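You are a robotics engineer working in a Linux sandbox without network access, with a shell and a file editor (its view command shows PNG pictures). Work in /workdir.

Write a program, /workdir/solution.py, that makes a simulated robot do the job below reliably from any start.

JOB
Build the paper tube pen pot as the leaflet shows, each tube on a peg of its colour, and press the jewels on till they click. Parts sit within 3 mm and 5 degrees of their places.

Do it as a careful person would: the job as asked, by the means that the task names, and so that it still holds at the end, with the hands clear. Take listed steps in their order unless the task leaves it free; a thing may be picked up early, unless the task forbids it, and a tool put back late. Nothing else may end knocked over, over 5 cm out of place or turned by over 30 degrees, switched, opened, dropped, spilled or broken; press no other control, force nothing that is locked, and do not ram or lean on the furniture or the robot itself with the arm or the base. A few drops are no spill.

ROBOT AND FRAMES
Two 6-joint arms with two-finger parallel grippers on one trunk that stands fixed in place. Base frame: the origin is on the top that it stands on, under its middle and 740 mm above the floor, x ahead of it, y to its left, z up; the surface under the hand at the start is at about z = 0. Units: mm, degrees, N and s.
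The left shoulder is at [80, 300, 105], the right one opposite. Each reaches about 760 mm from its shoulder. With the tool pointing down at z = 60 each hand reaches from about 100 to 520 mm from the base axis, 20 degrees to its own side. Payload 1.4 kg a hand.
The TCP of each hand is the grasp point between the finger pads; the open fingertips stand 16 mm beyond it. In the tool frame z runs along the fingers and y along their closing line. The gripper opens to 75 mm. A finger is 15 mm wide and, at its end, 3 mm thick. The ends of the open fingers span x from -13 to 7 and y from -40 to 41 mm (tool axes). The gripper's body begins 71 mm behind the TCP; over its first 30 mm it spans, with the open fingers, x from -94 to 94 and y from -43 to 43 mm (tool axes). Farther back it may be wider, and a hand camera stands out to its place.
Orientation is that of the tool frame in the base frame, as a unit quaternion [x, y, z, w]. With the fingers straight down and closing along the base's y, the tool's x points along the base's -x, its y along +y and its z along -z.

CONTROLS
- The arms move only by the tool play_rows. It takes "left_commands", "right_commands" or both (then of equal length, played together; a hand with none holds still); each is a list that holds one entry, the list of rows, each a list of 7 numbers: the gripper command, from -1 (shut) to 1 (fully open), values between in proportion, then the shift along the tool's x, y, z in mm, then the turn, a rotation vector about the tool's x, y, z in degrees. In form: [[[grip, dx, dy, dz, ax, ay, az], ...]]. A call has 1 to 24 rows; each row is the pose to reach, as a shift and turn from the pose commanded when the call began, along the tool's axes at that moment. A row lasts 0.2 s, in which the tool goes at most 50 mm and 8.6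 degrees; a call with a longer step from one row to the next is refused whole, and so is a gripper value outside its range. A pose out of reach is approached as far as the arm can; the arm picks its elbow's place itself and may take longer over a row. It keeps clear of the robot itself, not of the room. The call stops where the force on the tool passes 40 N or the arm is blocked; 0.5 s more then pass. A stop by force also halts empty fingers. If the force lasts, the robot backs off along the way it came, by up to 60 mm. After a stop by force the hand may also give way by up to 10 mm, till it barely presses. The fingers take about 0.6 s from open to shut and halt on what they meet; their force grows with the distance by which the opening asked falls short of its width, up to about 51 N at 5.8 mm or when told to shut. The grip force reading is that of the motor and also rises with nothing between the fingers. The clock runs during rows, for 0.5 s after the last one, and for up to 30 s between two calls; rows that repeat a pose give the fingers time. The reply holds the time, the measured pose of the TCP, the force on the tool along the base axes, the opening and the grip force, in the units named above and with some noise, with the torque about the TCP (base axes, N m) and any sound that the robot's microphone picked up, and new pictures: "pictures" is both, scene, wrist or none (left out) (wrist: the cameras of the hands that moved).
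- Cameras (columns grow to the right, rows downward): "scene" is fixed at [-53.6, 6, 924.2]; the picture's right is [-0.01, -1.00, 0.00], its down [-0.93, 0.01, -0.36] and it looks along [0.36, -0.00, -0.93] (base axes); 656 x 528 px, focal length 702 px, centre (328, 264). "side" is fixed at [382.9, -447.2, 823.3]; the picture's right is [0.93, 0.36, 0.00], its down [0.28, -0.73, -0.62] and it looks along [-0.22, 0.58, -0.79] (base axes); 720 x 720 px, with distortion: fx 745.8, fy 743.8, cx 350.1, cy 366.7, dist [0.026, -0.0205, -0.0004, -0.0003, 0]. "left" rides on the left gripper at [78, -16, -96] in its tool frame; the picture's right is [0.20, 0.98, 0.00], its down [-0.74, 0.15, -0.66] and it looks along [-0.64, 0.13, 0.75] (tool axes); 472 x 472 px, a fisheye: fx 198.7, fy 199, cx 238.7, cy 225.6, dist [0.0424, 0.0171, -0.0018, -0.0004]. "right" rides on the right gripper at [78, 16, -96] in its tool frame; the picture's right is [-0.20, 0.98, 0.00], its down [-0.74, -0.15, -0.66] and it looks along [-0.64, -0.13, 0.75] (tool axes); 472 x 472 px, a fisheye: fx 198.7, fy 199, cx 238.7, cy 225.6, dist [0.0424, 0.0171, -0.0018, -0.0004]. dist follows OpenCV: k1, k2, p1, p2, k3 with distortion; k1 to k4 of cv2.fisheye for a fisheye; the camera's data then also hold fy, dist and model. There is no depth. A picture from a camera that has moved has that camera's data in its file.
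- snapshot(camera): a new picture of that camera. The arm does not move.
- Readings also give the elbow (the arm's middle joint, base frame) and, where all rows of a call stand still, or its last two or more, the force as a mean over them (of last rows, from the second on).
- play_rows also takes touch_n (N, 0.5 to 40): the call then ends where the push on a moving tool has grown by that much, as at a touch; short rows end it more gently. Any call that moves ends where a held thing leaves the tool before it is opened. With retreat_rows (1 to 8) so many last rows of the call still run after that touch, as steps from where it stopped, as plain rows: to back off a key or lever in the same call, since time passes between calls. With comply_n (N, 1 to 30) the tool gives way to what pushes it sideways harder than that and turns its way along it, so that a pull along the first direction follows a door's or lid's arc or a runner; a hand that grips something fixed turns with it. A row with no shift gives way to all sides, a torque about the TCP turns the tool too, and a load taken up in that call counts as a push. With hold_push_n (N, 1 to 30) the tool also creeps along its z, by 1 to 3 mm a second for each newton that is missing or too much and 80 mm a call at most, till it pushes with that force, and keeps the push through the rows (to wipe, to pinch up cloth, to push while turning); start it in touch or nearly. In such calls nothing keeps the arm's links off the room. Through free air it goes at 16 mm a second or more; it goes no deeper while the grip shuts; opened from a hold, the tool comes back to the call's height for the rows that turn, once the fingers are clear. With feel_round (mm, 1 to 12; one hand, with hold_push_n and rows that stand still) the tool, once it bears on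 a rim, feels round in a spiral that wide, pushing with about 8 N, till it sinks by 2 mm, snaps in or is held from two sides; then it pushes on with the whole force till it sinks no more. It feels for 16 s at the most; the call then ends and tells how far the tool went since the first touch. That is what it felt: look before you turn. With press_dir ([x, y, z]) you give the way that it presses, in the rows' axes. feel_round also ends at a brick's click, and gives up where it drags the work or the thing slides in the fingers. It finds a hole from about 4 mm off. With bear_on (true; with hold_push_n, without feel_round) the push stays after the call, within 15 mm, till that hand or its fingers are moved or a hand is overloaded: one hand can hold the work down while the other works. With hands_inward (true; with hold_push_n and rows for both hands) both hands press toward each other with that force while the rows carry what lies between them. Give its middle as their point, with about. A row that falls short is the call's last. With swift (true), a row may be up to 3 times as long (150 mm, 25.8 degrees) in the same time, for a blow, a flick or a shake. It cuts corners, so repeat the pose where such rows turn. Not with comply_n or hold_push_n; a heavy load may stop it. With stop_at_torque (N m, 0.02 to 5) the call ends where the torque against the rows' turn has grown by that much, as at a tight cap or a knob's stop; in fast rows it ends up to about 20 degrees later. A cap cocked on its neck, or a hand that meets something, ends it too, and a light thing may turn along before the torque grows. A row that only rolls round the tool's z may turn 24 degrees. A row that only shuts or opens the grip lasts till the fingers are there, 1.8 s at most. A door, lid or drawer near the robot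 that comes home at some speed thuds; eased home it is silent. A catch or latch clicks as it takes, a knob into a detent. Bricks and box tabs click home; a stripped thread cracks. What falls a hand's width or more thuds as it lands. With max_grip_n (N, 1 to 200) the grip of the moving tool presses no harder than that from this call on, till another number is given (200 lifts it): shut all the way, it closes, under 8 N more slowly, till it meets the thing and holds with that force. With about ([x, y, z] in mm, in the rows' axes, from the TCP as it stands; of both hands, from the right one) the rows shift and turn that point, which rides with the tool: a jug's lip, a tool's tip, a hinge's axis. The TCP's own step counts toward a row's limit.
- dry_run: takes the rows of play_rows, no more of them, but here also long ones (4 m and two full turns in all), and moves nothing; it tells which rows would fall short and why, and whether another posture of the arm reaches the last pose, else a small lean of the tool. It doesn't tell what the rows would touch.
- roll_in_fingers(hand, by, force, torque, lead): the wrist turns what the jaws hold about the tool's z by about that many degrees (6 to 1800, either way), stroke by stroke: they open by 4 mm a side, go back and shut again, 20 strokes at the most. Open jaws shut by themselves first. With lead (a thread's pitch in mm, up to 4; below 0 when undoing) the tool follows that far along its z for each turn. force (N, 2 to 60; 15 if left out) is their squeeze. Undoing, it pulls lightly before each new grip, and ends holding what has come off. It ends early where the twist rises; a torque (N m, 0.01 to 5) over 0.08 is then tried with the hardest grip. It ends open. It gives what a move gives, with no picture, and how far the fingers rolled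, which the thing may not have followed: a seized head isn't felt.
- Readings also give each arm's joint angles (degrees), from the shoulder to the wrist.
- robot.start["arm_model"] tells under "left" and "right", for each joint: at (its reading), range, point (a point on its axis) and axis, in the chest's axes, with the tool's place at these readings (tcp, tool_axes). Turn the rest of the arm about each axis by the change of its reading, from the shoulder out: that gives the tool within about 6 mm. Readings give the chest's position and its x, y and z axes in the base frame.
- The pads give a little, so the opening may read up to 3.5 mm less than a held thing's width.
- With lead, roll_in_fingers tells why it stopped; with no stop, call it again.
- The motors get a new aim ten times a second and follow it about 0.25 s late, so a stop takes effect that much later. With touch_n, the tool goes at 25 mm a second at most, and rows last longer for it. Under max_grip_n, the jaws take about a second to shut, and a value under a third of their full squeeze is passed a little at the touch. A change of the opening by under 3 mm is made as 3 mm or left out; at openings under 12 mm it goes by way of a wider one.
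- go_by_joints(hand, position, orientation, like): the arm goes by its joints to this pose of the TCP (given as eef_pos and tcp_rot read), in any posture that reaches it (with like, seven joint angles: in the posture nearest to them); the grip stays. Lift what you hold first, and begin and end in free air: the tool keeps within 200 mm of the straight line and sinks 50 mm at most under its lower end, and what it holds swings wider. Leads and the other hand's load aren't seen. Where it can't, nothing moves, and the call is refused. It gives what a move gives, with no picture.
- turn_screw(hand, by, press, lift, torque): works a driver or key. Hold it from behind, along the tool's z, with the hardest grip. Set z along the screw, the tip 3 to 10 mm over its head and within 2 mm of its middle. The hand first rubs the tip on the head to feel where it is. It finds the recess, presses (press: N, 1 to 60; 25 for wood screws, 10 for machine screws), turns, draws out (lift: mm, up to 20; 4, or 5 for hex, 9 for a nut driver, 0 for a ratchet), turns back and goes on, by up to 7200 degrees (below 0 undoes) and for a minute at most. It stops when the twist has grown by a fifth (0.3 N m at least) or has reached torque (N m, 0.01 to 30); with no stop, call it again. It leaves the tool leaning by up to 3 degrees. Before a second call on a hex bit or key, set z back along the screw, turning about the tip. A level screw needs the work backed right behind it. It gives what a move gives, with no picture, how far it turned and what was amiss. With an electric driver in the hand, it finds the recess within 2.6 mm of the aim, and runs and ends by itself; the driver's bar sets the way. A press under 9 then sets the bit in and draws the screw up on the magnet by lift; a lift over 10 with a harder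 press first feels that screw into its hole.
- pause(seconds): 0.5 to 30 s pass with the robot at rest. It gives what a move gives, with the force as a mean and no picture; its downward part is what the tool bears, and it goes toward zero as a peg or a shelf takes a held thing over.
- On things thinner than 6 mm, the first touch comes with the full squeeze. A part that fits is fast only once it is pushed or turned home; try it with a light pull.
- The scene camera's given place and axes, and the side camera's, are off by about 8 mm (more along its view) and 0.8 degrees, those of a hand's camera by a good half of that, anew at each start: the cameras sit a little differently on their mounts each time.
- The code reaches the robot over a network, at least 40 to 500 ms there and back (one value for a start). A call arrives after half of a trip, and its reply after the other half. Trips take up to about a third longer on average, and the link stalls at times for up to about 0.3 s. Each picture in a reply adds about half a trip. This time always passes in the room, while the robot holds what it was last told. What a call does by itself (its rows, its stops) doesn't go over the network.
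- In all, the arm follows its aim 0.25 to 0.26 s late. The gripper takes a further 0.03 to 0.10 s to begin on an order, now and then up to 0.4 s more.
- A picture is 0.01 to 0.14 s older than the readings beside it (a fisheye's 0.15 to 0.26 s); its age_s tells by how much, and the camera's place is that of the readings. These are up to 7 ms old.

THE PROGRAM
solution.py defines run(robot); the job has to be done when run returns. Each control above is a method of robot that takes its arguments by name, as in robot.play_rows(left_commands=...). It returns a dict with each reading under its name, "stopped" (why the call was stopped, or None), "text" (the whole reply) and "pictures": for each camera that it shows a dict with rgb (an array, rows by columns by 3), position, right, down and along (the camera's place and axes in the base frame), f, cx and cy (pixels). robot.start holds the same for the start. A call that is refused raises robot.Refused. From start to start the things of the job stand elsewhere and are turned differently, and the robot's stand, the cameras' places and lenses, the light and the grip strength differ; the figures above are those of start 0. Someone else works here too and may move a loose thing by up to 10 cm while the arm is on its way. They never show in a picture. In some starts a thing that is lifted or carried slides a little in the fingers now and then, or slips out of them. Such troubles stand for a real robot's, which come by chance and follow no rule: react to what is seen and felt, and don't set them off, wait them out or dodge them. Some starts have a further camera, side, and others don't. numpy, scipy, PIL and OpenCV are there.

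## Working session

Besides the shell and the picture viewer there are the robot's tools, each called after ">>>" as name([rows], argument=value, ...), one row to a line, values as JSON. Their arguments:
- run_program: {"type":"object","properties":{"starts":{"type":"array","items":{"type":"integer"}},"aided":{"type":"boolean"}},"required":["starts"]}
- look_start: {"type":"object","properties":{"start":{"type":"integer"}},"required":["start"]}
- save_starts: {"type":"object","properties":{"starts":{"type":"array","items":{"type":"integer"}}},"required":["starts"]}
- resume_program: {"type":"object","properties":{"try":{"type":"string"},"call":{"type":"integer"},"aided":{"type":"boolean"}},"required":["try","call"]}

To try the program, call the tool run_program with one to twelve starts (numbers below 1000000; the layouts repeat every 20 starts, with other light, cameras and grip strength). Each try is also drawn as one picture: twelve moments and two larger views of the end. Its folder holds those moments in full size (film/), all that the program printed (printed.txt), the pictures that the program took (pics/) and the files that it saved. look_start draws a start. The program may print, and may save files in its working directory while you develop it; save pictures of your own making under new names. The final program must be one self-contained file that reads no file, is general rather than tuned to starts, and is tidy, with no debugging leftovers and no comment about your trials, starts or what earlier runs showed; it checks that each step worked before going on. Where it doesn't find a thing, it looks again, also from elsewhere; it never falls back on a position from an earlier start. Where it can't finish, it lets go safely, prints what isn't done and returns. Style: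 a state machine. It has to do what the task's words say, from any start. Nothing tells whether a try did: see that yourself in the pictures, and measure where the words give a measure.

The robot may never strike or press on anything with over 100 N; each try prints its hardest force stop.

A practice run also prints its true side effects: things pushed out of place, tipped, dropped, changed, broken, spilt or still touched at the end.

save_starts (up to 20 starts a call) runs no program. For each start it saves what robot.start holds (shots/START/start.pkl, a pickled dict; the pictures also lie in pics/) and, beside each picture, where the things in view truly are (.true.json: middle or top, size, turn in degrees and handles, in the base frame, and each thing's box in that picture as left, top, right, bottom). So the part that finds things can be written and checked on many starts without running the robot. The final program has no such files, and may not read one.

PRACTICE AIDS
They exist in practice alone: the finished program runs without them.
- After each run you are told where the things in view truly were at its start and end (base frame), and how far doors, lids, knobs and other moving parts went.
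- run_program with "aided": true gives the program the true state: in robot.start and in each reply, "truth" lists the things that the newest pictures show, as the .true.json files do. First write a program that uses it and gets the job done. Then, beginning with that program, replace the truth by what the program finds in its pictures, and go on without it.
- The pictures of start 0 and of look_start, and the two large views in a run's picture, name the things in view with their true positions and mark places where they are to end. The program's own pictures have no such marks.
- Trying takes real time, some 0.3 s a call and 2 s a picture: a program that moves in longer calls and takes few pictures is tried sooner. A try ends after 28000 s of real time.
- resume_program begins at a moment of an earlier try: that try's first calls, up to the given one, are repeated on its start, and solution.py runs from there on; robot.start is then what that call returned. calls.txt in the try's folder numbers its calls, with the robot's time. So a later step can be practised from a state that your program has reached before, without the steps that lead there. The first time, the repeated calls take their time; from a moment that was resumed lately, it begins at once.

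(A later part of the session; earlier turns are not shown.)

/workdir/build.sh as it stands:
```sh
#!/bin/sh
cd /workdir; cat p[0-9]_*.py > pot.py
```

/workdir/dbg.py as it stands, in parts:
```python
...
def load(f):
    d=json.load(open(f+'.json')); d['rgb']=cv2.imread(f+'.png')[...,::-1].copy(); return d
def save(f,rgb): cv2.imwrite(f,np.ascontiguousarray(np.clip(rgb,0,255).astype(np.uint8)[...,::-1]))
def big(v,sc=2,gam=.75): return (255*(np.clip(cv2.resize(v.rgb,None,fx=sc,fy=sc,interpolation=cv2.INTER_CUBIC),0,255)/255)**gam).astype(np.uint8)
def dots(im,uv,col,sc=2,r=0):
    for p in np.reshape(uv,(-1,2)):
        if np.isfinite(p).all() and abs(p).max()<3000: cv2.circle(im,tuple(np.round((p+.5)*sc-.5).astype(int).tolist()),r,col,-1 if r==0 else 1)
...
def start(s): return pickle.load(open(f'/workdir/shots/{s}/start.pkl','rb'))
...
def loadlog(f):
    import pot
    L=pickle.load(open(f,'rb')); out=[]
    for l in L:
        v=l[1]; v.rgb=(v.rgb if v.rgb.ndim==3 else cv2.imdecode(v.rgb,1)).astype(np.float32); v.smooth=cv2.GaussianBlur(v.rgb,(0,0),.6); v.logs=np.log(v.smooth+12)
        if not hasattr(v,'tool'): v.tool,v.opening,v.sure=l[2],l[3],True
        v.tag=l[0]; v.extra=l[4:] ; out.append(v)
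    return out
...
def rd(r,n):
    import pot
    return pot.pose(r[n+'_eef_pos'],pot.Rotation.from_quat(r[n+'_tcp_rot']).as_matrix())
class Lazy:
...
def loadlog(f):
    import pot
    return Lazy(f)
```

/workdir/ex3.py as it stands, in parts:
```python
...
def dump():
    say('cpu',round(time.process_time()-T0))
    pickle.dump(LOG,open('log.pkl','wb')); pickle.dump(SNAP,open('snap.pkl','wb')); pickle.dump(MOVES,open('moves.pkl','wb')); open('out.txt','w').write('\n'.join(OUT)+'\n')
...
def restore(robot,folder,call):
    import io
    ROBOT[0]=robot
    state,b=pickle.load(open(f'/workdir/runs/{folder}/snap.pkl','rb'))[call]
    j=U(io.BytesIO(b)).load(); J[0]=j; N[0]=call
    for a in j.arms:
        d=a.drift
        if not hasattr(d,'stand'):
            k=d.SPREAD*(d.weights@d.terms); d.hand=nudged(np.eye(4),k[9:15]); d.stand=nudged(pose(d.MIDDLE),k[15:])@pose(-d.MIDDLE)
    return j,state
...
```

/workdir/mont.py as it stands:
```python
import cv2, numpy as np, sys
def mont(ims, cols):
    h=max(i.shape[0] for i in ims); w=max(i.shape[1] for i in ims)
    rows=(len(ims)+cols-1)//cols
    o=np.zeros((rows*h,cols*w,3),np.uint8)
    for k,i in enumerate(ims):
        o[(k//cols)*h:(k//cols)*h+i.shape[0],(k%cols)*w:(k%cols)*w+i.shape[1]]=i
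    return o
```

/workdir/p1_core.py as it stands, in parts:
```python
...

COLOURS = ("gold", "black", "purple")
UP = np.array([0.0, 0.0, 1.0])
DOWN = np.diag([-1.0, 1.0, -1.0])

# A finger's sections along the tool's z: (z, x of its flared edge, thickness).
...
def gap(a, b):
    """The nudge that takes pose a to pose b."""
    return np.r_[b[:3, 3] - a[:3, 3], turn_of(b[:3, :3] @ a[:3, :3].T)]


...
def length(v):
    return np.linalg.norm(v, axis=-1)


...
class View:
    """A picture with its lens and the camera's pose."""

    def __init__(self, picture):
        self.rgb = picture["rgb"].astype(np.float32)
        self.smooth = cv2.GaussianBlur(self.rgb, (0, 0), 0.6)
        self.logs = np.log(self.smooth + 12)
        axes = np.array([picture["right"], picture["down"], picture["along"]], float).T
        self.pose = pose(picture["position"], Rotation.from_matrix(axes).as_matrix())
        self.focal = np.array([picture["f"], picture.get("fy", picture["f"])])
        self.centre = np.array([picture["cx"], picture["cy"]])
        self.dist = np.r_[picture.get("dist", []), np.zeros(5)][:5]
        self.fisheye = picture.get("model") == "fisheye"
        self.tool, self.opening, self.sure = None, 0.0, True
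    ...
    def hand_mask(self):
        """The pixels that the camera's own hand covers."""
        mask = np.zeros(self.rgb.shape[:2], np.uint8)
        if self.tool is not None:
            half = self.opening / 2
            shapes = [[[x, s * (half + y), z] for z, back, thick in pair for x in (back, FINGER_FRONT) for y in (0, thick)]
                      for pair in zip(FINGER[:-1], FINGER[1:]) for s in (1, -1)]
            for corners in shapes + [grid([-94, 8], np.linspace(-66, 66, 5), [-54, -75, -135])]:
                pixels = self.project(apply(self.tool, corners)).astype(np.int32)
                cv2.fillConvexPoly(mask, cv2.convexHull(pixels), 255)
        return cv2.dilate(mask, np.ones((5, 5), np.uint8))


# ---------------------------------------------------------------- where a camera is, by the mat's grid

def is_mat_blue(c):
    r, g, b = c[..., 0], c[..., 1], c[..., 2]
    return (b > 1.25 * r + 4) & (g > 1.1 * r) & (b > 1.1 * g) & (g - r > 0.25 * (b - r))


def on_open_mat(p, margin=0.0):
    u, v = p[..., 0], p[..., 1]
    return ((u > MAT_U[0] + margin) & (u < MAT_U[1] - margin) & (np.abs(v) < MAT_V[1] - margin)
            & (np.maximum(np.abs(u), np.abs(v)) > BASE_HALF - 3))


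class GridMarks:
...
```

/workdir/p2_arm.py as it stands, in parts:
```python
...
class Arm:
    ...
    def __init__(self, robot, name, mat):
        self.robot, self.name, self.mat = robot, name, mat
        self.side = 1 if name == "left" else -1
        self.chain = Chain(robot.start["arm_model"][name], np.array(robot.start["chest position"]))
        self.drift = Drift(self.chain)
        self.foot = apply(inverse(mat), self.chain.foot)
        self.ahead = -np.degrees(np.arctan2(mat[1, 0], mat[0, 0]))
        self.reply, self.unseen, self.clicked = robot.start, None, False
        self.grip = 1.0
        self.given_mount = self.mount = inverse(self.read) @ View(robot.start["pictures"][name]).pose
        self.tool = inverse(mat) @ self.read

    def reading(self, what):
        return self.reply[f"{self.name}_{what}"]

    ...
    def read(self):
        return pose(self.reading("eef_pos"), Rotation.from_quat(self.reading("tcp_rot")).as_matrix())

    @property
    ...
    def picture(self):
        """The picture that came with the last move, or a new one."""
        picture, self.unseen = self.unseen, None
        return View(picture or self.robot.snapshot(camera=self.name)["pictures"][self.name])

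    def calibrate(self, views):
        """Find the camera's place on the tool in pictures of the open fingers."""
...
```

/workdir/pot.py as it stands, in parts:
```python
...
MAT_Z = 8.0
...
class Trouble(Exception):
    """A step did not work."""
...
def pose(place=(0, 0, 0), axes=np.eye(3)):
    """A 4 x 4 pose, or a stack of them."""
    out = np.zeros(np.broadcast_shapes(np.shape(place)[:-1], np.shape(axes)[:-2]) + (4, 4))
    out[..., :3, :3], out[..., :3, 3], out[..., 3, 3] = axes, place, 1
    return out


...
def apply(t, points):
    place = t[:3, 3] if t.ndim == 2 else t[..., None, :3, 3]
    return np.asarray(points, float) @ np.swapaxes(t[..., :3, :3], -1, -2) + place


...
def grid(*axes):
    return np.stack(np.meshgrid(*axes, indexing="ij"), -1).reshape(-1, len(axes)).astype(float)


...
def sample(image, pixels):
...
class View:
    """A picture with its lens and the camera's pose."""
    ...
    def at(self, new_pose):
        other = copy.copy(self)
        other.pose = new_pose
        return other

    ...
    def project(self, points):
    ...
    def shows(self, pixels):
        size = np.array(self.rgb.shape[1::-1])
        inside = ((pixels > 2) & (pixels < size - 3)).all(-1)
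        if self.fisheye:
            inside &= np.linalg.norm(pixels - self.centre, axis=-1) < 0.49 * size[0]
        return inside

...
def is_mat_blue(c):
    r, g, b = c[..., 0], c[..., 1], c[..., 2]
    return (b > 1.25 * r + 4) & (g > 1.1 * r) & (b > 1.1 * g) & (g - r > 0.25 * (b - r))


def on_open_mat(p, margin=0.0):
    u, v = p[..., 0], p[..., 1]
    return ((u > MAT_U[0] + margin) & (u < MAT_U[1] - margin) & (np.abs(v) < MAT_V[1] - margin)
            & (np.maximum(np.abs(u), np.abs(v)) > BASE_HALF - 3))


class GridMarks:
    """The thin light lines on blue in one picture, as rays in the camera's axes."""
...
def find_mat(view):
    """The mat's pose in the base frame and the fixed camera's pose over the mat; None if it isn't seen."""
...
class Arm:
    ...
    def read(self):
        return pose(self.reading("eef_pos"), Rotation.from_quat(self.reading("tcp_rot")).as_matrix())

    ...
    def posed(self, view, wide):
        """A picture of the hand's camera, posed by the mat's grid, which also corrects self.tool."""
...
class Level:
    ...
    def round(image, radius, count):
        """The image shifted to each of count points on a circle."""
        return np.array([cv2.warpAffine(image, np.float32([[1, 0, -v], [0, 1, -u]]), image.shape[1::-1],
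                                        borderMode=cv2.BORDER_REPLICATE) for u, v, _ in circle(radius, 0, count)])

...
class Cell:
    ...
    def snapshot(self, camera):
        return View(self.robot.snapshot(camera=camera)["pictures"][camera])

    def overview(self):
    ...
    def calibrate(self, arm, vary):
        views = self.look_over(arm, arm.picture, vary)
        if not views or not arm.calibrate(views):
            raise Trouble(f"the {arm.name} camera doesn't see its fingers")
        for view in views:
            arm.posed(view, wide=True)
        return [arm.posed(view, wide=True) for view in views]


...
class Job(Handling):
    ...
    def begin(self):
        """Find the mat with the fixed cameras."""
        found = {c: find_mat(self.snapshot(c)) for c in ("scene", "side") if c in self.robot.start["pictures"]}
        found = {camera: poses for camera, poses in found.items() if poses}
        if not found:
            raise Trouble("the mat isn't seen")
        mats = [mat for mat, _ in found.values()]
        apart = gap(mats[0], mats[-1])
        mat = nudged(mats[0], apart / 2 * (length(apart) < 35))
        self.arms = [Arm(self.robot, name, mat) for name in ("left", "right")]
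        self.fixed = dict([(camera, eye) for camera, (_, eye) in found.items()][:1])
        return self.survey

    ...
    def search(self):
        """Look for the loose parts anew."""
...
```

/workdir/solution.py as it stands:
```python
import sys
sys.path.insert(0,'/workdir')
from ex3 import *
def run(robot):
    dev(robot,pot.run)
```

View /workdir/v/a.png

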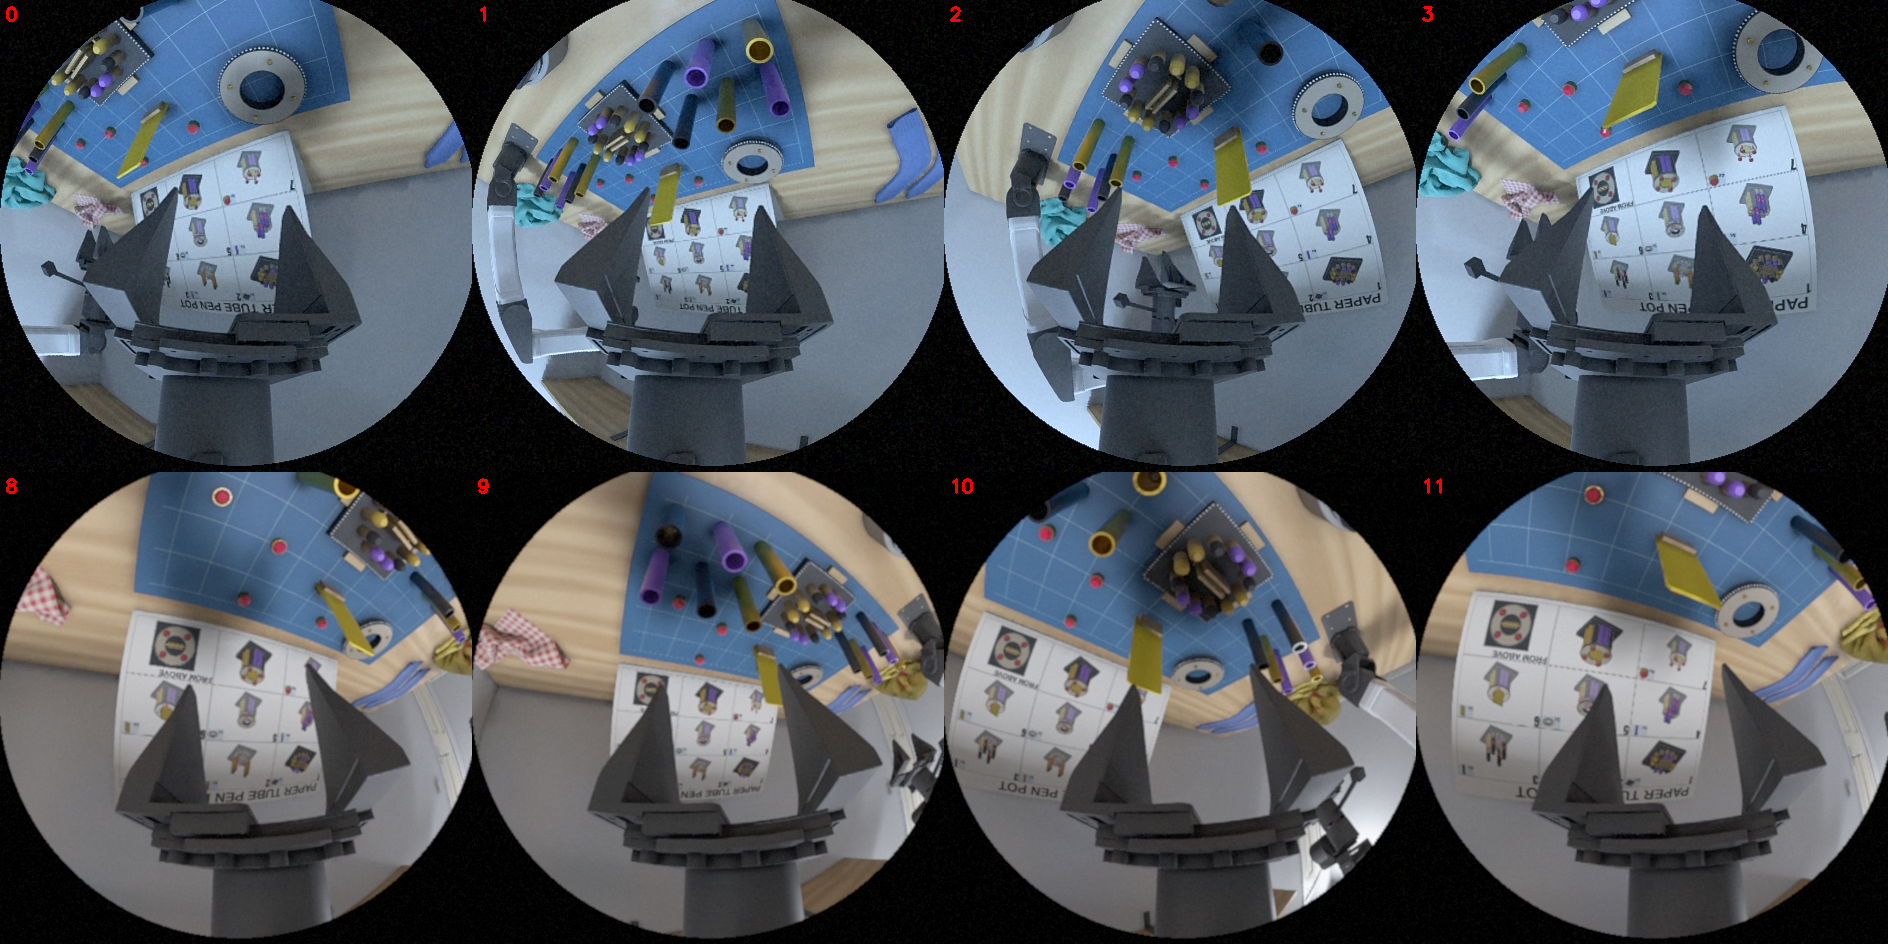

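```bash
cd /workdir && cat > t65.py <<'E'
from dbg import *
from pot import *
import glob,re
D={}
for f in sorted(glob.glob('shots/*/pics/000_left.png')+glob.glob('runs/*/pics/000_left.png')):
    s=int(re.search(r'(?:shots/|start)(\d+)/',f).group(1))
    if 'runs/' in f and not open(f.replace('pics/000_left.png','solution.py')).read().count('resume')==0: continue
    D.setdefault(s,f[:-9])
pickle.dump(D,open('starts.pkl','wb'))
print(len(D))
R=[]
for s,p in sorted(D.items()):
    for c in ('left','right'):
        im=cv2.imread(f'{p}_{c}.png')[...,::-1].astype(float)
        m=im[340:450,200:272].reshape(-1,3).mean(0)
        R.append((s,c=='right',*m,m[0]/m[1],m[2]/m[1],m[2]/m[0]))
R=np.array(R); print(np.percentile(R[:,2:],[0,2,10,50,90,98,100],axis=0))
print(R[np.argsort(-R[:,-1])[:12]]); print(R[np.argsort(R[:,-1])[:6]])
L=loadlog('runs/039_start184/log.pkl')
for i in (0,1,2,3,8,9,10,11):
    v=L[i]; m=v.rgb[340:450,200:272].reshape(-1,3).mean(0); print(i,m,m/m[1],GridMarks(v).count,is_mat_blue(v.smooth).mean().round(2))
E
python t65.py
```

```text
Traceback (most recent call last):
  File "/workdir/t65.py", line 7, in <module>
    if 'runs/' in f and not open(f.replace('pics/000_left.png','solution.py')).read().count('resume')==0: continue
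                            ~~~~^^^^^^^^^^^^^^^^^^^^^^^^^^^^^^^^^^^^^^^^^^^^^^
FileNotFoundError: [Errno 2] No such file or directory: 'runs/002_start7/solution.py'
```

```bash
cd /workdir && sed -i "/count('resume')/d" t65.py && python t65.py
```

```text
148
[[16.93 17.17 18.06  0.77  0.93  0.81]
 [25.13 23.51 25.65  0.93  0.96  0.88]
 [28.4  28.12 28.89  0.97  0.98  0.92]
 [35.93 35.05 37.01  1.02  1.04  1.02]
 [45.65 44.59 47.11  1.07  1.11  1.14]
 [52.11 50.48 52.59  1.13  1.14  1.22]
 [64.19 62.94 65.36  1.19  1.27  1.65]]
[[184.     0.    27.1   35.13  44.63   0.77   1.27   1.65]
 [ 48.     1.    20.12  22.19  27.15   0.91   1.22   1.35]
 [ 36.     1.    34.95  39.71  44.91   0.88   1.13   1.28]
 [ 70.     1.    30.29  34.26  38.89   0.88   1.14   1.28]
 [180.     0.    29.5   32.66  37.33   0.9    1.14   1.27]
 [128.     0.    36.89  39.48  45.48   0.93   1.15   1.23]
 [155.     0.    28.14  30.28  34.2    0.93   1.13   1.22]
 [ 53.     0.    32.39  34.99  39.22   0.93   1.12   1.21]
 [ 79.     0.    26.92  27.78  32.08   0.97   1.15   1.19]
 [ 74.     0.    38.47  39.41  45.7    0.98   1.16   1.19]
 [128.     1.    34.53  36.02  40.96   0.96   1.14   1.19]
 [135.     1.    43.65  46.68  51.76   0.94   1.11   1.19]]
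[[169.     0.    30.92  26.07  25.07   1.19   0.96   0.81]
 [134.     1.    36.57  32.15  31.02   1.14   0.96   0.85]
 [ 83.     1.    49.67  43.67  42.56   1.14   0.97   0.86]
 [ 35.     1.    29.52  26.44  25.78   1.12   0.97   0.87]
 [ 60.     1.    29.7   27.83  25.95   1.07   0.93   0.87]
 [142.     1.    30.7   28.66  26.94   1.07   0.94   0.88]]
0 [21.27 27.07 33.25] [0.79 1.   1.23] 3203 0.6
1 [23.17 29.71 36.57] [0.78 1.   1.23] 2834 0.54
2 [20.94 26.73 33.04] [0.78 1.   1.24] 3408 0.6
3 [24.03 30.27 37.43] [0.79 1.   1.24] 3324 0.64
8 [31.7  31.04 31.93] [1.02 1.   1.03] 1700 0.15
9 [30.42 30.14 31.17] [1.01 1.   1.03] 1088 0.12
10 [28.06 27.26 27.94] [1.03 1.   1.02] 1634 0.15
11 [29.65 29.14 30.25] [1.02 1.   1.04] 1676 0.15
```

```bash
cd /workdir && cat > t66.py <<'E'
from dbg import *
from pot import *
import os,sys
R=[]; ims=[]
for s in list(range(20))+list(range(100,140)):
    st=start(s)
    for c,p in st['pictures'].items():
        v=View(p); pts=[]
        for n in ('left','right') if c in ('scene','side') else (c,):
            t=pose(st[n+'_eef_pos'],Rotation.from_quat(st[n+'_tcp_rot']).as_matrix())
            pts.append(apply(t,grid([-40,-30,-20],[-10,0,10],np.linspace(-160,-80,9))))
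        pts=np.vstack(pts); px=v.project(pts); ok=v.shows(px)
        col=sample(cv2.GaussianBlur(v.rgb,(0,0),2),px[ok]) if ok.any() else np.ones((1,3))
        g=np.median(col/col[:,1:2],0)
        m=np.zeros(3)
        if c in ('scene','side'):
            f=find_mat(v)
            if f:
                P=grid(np.arange(-60,200,10),np.arange(-230,230,10),[MAT_Z]); P=P[on_open_mat(P,10)]; w=v.at(f[1]); q=w.project(P); cc=sample(v.smooth,q[w.shows(q)]); m=np.median(cc/cc[:,1:2],0)
        R.append((s,['left','right','scene','side'].index(c),ok.mean(),g[0],g[2],m[0],m[2],col.mean()))
        if s in (0,3,7,104) :
            im=cv2.resize(big(v,1),None,fx=1,fy=1); dots(im,px[ok],(0,255,0),1); ims.append(cv2.resize(im,(400,380)))
R=np.array(R); pickle.dump(R,open('wb.pkl','wb'))
for k in range(4):
    r=R[R[:,1]==k]; print(k,len(r)); print(np.percentile(r[:,2:],[0,10,50,90,100],axis=0))
    if k>1:
        r=r[(r[:,5]>0)&(r[:,2]>0.2)]; print('mat/gain',np.percentile(r[:,5:7]/r[:,3:5],[0,10,50,90,100],axis=0).T, np.corrcoef(np.log(r[:,4]/r[:,3]),np.log(r[:,6]/r[:,5]))[0,1])
while len(ims)%4: ims.append(ims[0]*0)
save('v/a.png',np.vstack([np.hstack(ims[i:i+4]) for i in range(0,len(ims),4)]))
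E
time python t66.py
```

```text
0 60
[[ 0.47  0.93  0.97  0.    0.   15.96]
 [ 0.53  0.97  0.98  0.    0.   29.79]
 [ 0.54  1.01  1.04  0.    0.   38.66]
 [ 0.54  1.06  1.1   0.    0.   46.02]
 [ 0.54  1.11  1.15  0.    0.   56.09]]
1 60
[[ 0.51  0.92  0.95  0.    0.   25.48]
 [ 0.53  0.95  1.    0.    0.   29.23]
 [ 0.54  1.    1.05  0.    0.   34.73]
 [ 0.54  1.07  1.11  0.    0.   42.76]
 [ 0.56  1.14  1.14  0.    0.   52.18]]
2 60
[[  0.14   0.94   0.93   0.65   1.29  31.67]
 [  0.5    0.97   0.99   0.66   1.37  37.11]
 [  0.98   1.01   1.05   0.69   1.44  59.43]
 [  1.     1.08   1.1    0.73   1.5  106.4 ]
 [  1.     1.13   1.17   0.77   1.57 162.83]]
mat/gain [[0.64 0.67 0.68 0.7  0.71]
 [1.34 1.35 1.37 1.39 1.46]] 0.927686762344625
3 60
[[  0.5    0.98   0.95   0.     0.    30.24]
 [  0.84   0.99   0.99   0.7    1.12  36.71]
 [  1.     1.03   1.03   0.76   1.34  46.96]
 [  1.     1.07   1.08   1.     1.45  74.3 ]
 [  1.     1.15   1.2    1.04   1.53 153.4 ]]
mat/gain [[0.67 0.69 0.73 0.97 0.99]
 [1.01 1.12 1.31 1.38 1.4 ]] 0.2623598175231328
real	0m19.255s
user	0m18.619s
sys	0m0.316s
```

View /workdir/v/a.png

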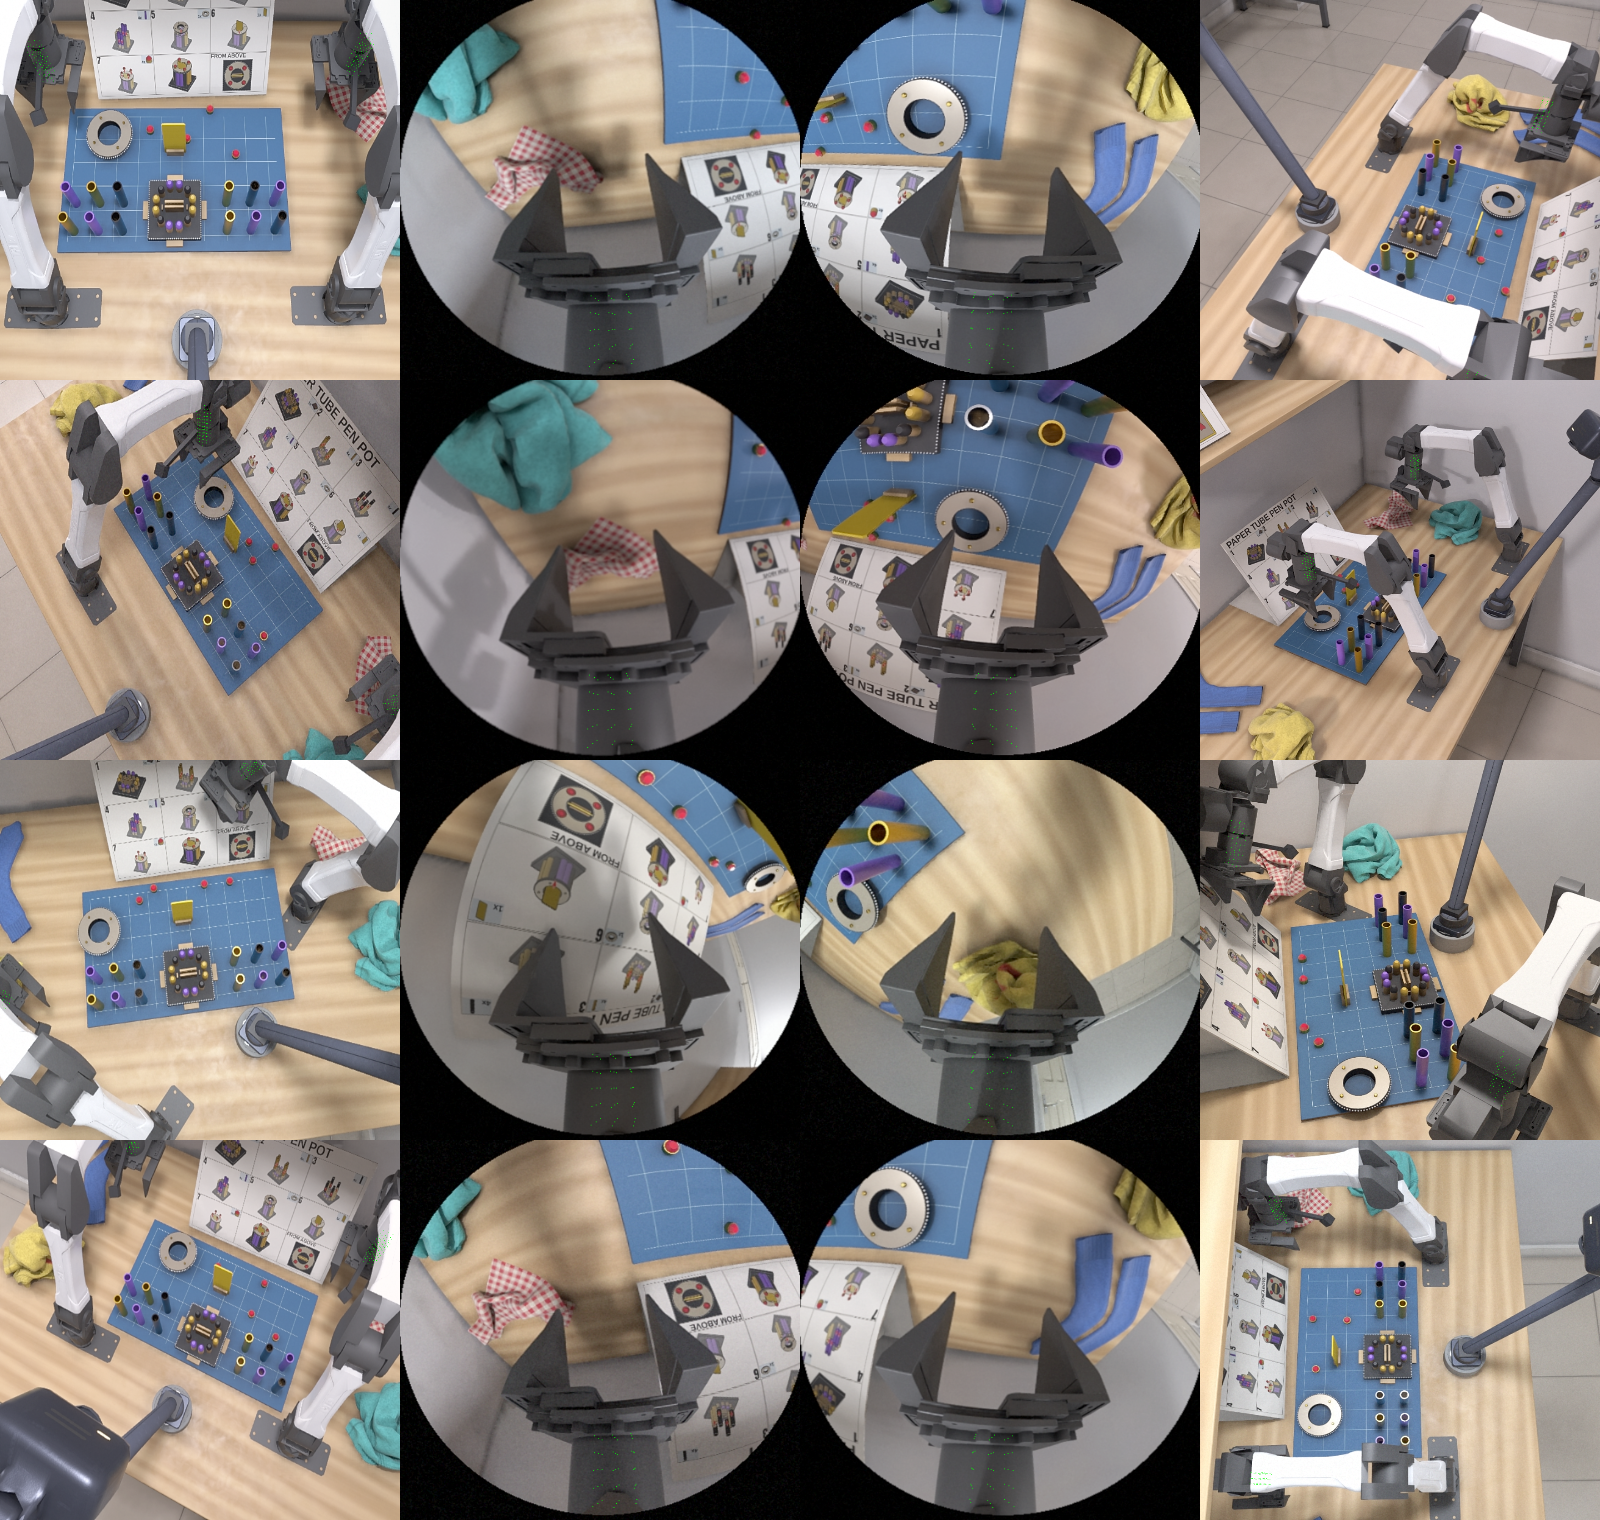

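```bash
cd /workdir && python - <<'E'
def sub(f,a,b):
    s=open(f).read(); assert s.count(a)==1,(f,a,s.count(a)); open(f,'w').write(s.replace(a,b))
f='p1_core.py'
sub(f,'''COLOURS = ("gold", "black", "purple")
''','''COLOURS = ("gold", "black", "purple")
HANDS = ("left", "right")
WRIST_GREY = np.array([1.01, 1.0, 1.045])
''')
sub(f,'''    """A picture with its lens and the camera's pose."""

    def __init__(self, picture):
        self.rgb = picture["rgb"].astype(np.float32)
''','''    """A picture with its lens and the camera's pose; gains take the camera's colour cast out."""

    def __init__(self, picture, gains=(1.0, 1.0, 1.0)):
        self.rgb = np.minimum(picture["rgb"] * np.array(gains), 255 * min(gains)).astype(np.float32)
''')
sub(f,'''        return cv2.dilate(mask, np.ones((5, 5), np.uint8))

''','''        return cv2.dilate(mask, np.ones((5, 5), np.uint8))


def tool_read(reply, hand):
    return pose(reply[f"{hand}_eef_pos"], Rotation.from_quat(reply[f"{hand}_tcp_rot"]).as_matrix())


def colour_gains(reply, camera):
    """The gains with which the robot's grey wrists look grey to this camera."""
    view, wrist = View(reply["pictures"][camera]), grid([-40, -30, -20], [-10, 0, 10], np.linspace(-160, -80, 9))
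    pixels = view.project(np.vstack([apply(tool_read(reply, hand), wrist)
                                     for hand in ([camera] if camera in HANDS else HANDS)]))
    colours = sample(cv2.blur(view.rgb, (7, 7)), pixels[view.shows(pixels)]) + 0.1
    return WRIST_GREY / np.median(colours / colours[:, 1:2], 0) if len(colours) > 9 else np.ones(3)

''')
f='p2_arm.py'
sub(f,'''        return pose(self.reading("eef_pos"), Rotation.from_quat(self.reading("tcp_rot")).as_matrix())
''','''        return tool_read(self.reply, self.name)
''')
sub(f,'''        self.grip = 1.0
''','''        self.grip, self.gains = 1.0, colour_gains(robot.start, name)
''')
sub(f,'''["pictures"][self.name])

''','''["pictures"][self.name], self.gains)

''')
sub('p6_job.py','''        return View(self.robot.snapshot(camera=camera)["pictures"][camera])
''','''        return View(self.robot.snapshot(camera=camera)["pictures"][camera], colour_gains(self.robot.start, camera))
''')
sub('p7_states.py','''for name in ("left", "right")]''','''for name in HANDS]''')
sub('ex3.py','''        d=a.drift
''','''        d=a.drift
        if not hasattr(a,'gains'): a.gains=np.ones(3)
''')
E
./build.sh; cat > t67.py <<'E'
from dbg import *
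from pot import *
# gains on saved starts; find_mat with and without strong casts
G=[]; bad=0; worst=0
for s in list(range(20))+list(range(100,140)):
    st=start(s)
    for c in st['pictures']:
        G.append(colour_gains(st,c))
    p=st['pictures']['scene']; ref=find_mat(View(p))
    out=[]
    for cast in ([1,1,1],[.76,1,1.22],[1.25,1,.8]):
        st2=dict(st,pictures={'scene':dict(p,rgb=np.clip(p['rgb']*np.array(cast),0,255).astype(np.uint8))})
        a=find_mat(View(st2['pictures']['scene'])); b=find_mat(View(st2['pictures']['scene'],colour_gains(st2,'scene')))
        out+=[-1 if x is None else length(gap(ref[0],x[0])) for x in (a,b)]
    if min(out)<0 or max(out)>3: print(s,np.round(out,1))
print(np.percentile(G,[0,10,50,90,100],axis=0))
E
time python t67.py; cat fake.py | head -70
```

```text
2 [ 0.   0.  -1.   0.   0.7  0.1]
6 [0.  0.  0.3 0.1 5.4 0.1]
18 [ 0.   0.  -1.   0.   0.5  0. ]
102 [ 0.   0.1  0.3  0.2 -1.   0.3]
106 [ 0.   0.2  0.   0.2 -1.   0.2]
110 [ 0.   0.1 -1.   0.2  4.   0.2]
114 [ 0.   0.  -1.   0.   0.9  0.1]
123 [ 0.   0.1  0.3  0.1 -1.   0.1]
127 [ 0.   0.  -1.   0.   0.4  0. ]
130 [ 0.   0.   0.1  0.1 -1.   0. ]
132 [ 0.   0.  -1.   0.   0.6  0. ]
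134 [0.  0.  0.1 0.1 3.9 0.1]
135 [ 0.  0. -1.  0.  0.  0.]
137 [ 0.   0.1  0.1  0.1 -1.   0. ]
139 [ 0.   0.  -1.   0.1  0.1  0. ]
[[0.88 1.   0.87]
 [0.94 1.   0.95]
 [1.   1.   1.01]
 [1.04 1.   1.06]
 [1.1  1.   1.12]]
# kinematic stand-in for planning tests
from pot import *; from dbg import *
class Fake:
    def __init__(s,k): s.start=start(k); s.state=dict(s.start); s.rows=0
    def play_rows(s,**k):
        for n in ('left','right'):
            if n+'_commands' in k:
                r=k[n+'_commands'][0][-1]; s.rows+=len(k[n+'_commands'][0])
                t=pose(s.state[n+'_eef_pos'],Rotation.from_quat(s.state[n+'_tcp_rot']).as_matrix())@pose(r[1:4],turn(r[4:]))
                s.state[n+'_eef_pos']=t[:3,3]; s.state[n+'_tcp_rot']=Rotation.from_matrix(t[:3,:3]).as_quat(); s.state[n+'_opening']=(r[0]+1)*37.5
        return dict(s.state,pictures={},stopped=None)
import os
def mats():
    if not os.path.exists('/workdir/mats.pkl'): pickle.dump([find_mat(View(start(s)['pictures']['scene'])) for s in range(20)],open('/workdir/mats.pkl','wb'))
    return pickle.load(open('/workdir/mats.pkl','rb'))
real	1m24.539s
user	1m21.616s
sys	0m3.092s
```

```bash
cd /workdir && cat > t68.py <<'E'
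from dbg import *
from pot import *
import glob,re
D=pickle.load(open('starts.pkl','rb')); ran={int(re.search(r'start(\d+)',f).group(1)) for f in glob.glob('runs/0[1-3]*_start*') if f[5:8]>='018'}
R=[]
for s,p in sorted(D.items()):
    for c in ('left','right'):
        im=cv2.imread(f'{p}_{c}.png')[...,::-1].astype(np.float32); g=im.mean(2)
        w=g[385:450,205:270]; noise=(w-cv2.GaussianBlur(w,(0,0),1.5)).std()
        a=cv2.GaussianBlur(g,(0,0),.7); b=cv2.GaussianBlur(g,(0,0),2.5)
        ga,gb=[np.hypot(cv2.Sobel(x,-1,1,0),cv2.Sobel(x,-1,0,1))[170:330,90:380] for x in (a,b)]
        sharp=np.percentile(ga,99)/np.percentile(gb,99)
        ins=g[20:300,110:360]
        R.append((s,c=='right',s in ran,w.mean(),ins.mean(),(im[20:300,110:360].max(2)>252).mean(),noise,sharp))
R=np.array(R); print(np.percentile(R[:,3:],[0,2,10,50,90,98,100],axis=0))
for name,k,sg in (('dark',4,1),('bright',4,-1),('clip',5,-1),('noise',6,-1),('blur',7,1)):
    print(name); print(R[np.argsort(sg*R[:,k])[:6]])
E
python t68.py
```

```text
[[ 19.2   53.08   0.     0.64   1.67]
 [ 24.53  75.45   0.     0.74   1.74]
 [ 29.23  84.7    0.     0.9    1.82]
 [ 36.98 100.51   0.     1.74   2.01]
 [ 47.36 120.78   0.     2.8    2.22]
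 [ 53.35 134.92   0.02   3.67   2.33]
 [ 70.68 144.87   0.06   4.8    2.59]]
dark
[[108.     0.     0.    19.2   53.08   0.     1.96   2.33]
 [163.     0.     1.    26.81  66.44   0.     2.83   2.3 ]
 [ 13.     0.     0.    28.06  67.19   0.     1.65   1.89]
 [ 78.     0.     1.    37.27  71.1    0.     2.02   2.25]
 [ 10.     0.     0.    27.89  71.65   0.     1.85   2.04]
 [  4.     1.     0.    25.86  74.54   0.     1.94   1.99]]
bright
[[ 27.     0.     0.    44.76 144.87   0.01   3.1    2.16]
 [ 14.     0.     0.    60.26 144.71   0.05   1.64   2.  ]
 [144.     0.     1.    62.65 139.49   0.     1.3    2.09]
 [173.     1.     1.    48.94 136.34   0.     1.45   2.01]
 [ 44.     0.     0.    55.12 135.86   0.     1.16   2.19]
 [139.     1.     0.    44.56 134.93   0.     3.1    2.12]]
clip
[[ 33.     1.     0.    51.95 134.92   0.06   1.69   1.96]
 [ 14.     0.     0.    60.26 144.71   0.05   1.64   2.  ]
 [ 77.     0.     1.    43.18 108.04   0.02   1.98   1.98]
 [125.     0.     0.    42.56 118.47   0.02   1.71   1.98]
 [117.     0.     1.    44.92 106.69   0.02   2.6    2.04]
 [176.     0.     1.    37.95 105.36   0.02   1.64   2.12]]
noise
[[167.     0.     1.    34.24 108.24   0.     4.8    2.15]
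 [147.     1.     1.    33.8  114.53   0.     4.48   2.21]
 [156.     0.     1.    70.68 129.39   0.01   4.37   2.04]
 [139.     0.     0.    38.34 104.08   0.     3.99   2.13]
 [ 88.     1.     1.    34.22 109.39   0.     3.85   1.99]
 [ 72.     1.     1.    35.57 105.45   0.     3.82   2.  ]]
blur
[[121.     0.     0.    47.84 120.09   0.01   2.37   1.67]
 [ 78.     1.     1.    32.97  85.75   0.     1.88   1.67]
 [154.     0.     1.    39.    92.22   0.     1.74   1.71]
 [128.     1.     0.    37.4  111.46   0.     2.14   1.72]
 [  3.     1.     0.    38.84  91.93   0.     1.16   1.73]
 [ 47.     1.     0.    30.63 120.89   0.     1.61   1.74]]
```

```bash
cd /workdir && python - <<'E'
def sub(f,a,b):
    s=open(f).read(); assert s.count(a)==1,(f,a,s.count(a)); open(f,'w').write(s.replace(a,b))
sub('p6_job.py','''        return [arm.posed(view, wide=True) for view in views]
''','''        views = [arm.posed(view, wide=True) for view in views]
        if not any(view.sure for view in views):
            raise Trouble(f"the {arm.name} camera doesn't see the mat")
        return views
''')
E
./build.sh; python - <<'E'
import ast,re,collections
src=open('/workdir/pot.py').read(); T=ast.parse(src)
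uses=collections.Counter()
for n in ast.walk(T):
    if isinstance(n,ast.Name) and isinstance(n.ctx,ast.Load): uses[n.id]+=1
    if isinstance(n,ast.Attribute) and isinstance(n.ctx,ast.Load): uses[n.attr]+=1
defs=set()
for n in ast.walk(T):
    if isinstance(n,(ast.FunctionDef,ast.ClassDef)): defs.add(n.name)
    if isinstance(n,ast.Name) and isinstance(n.ctx,ast.Store): defs.add(n.id)
    if isinstance(n,ast.Attribute) and isinstance(n.ctx,ast.Store): defs.add(n.attr)
print([d for d in defs if not uses[d]])
for f in ast.walk(T):
    if isinstance(f,ast.FunctionDef):
        loads={n.id for n in ast.walk(f) if isinstance(n,ast.Name) and isinstance(n.ctx,ast.Load)}
        st={n.id for n in ast.walk(f) if isinstance(n,ast.Name) and isinstance(n.ctx,ast.Store)}|{a.arg for a in f.args.args}
        un=st-loads-{'_','self'}
        if un: print(f.name,un)
L=src.split('\n'); print(len(L),sum(len(l)>120 for l in L),max(map(len,L)))
E
awk 'length>120{print FILENAME":"FNR": "$0}' p[0-9]_*.py
```

```text
['_', 'on_level', 'run']
outline {'eye'}
outline {'eye'}
2252 21 128
p1_core.py:240:             shapes = [[[x, s * (half + y), z] for z, back, thick in pair for x in (back, FINGER_FRONT) for y in (0, thick)]
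p2_arm.py:37:         """For tool poses: the joint angles (the elbow straight if too far), and the points that the arm's links run through."""
p3_parts.py:197:     leaning = np.vstack([pose([0, -a / 10, 7 + abs(a) / 5], turn([a, 0, 0])) @ grips([14, 22, 30, 38, 46], [0, 0, 0], 5.0)
p3_parts.py:217:         low = np.min([z * up - r * side for r, z in ((JEWEL_R, 0), (JEWEL_R, JEWEL_COLLAR), (JEWEL_TABLE, JEWEL_HIGH))], 0)
p3_parts.py:224:         heading, lean, pitch = grid(self.heading + np.arange(0, 360, 7.5 if self.tilt > 150 else 180), [0, 7, -7, 12, -12],
p4_space.py:121:         """Ways to goal, the plainest first: those that keep a held part upright, and those that suit the wrist's joints."""
p5_see.py:6:     return np.clip((c[..., 0] - np.maximum(c[..., 1], 0.85 * c[..., 2]) * 1.45) / (0.25 * c[..., 0] + 8), 0, 1) * np.clip(
p5_see.py:23:     return np.clip((0.4 - np.ptp(c, axis=-1) / (c.max(-1) + 10)) * 8, 0, 1) * np.clip(3 - 3.3 * c.mean(-1) / c.mean(), 0, 1)
p5_see.py:66:     a, b, c, d = (sample(view.logs, pixels + s * wide * n) for n in (normals, normals[:, ::-1] * [1, -1]) for s in (1, -1))
p5_see.py:136:         self.crisp = np.where(hidden(view, points, posts), 0.7, crispness(part, view, view.project(points), self.normals, 1.3))
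p5_see.py:146:         rating = np.minimum(crispness(part, view, pixels, normals, 1.3), crisp) @ telling / max(telling @ crisp, 30) - size / 20
p5_see.py:204:         plate = level.round(np.float32(~is_mat_blue(image)), 34, 16) * level.round(np.float32(~is_mat_blue(image)), 47, 16)
p5_see.py:279:     """Fit the divider in the pot by its top alone, where the gold ends; returns how clearly pictures of its face show it."""
p5_see.py:372:     rings = [(2.2, 16, 0, 1), (5.2, 14.5, 0.9, 0.45), (6.4, 12, 0.9, 0.45), (8.8, 5, 1, 0), (8.8, 2, 1, 0), (5.5, 0, 0, -1)]
p6_job.py:81:         spots = np.array([[140, 140], [0, 170], [20, 30], [150, 20]]) * [1, arm.side] + self.chance.uniform(-vary, vary, (4, 2))
p7_states.py:34:             cost = space.cost(shifted(flat[live], height * way_out(flat[live])), 8.0 if height == max(heights) else margin)
p7_states.py:142:                       + [length(spots - other.middle) - 80 for other in self.parts if other.fallen and other is not part], 0)
p7_states.py:172:             bias = self.rest_costs(arm, part, homes, ways[0], part.lift[:-1]).min(1) / 2 + 4 * (part.pose @ ways)[..., 2, 2]
p7_states.py:240:             turn_to_studs(rim, [view], 10, self.free_seats(), self.posts([self.base, rim, self.plan.part] + self.some(Tube)))
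p7_states.py:405:         parts = [part for part in parts if length(apply(part.pose, part.balls[:, :3])[:, :2]).min() < BASE_HALF] or parts
p7_states.py:549:         spots = np.array([(0, 0), (0, 0), (1.2, 0), (-1.2, 0), (0, 0), (0, 1.2), (0, -1.2), (2.4, 0), (-2.4, 0)]) + [0.2, 0]
```

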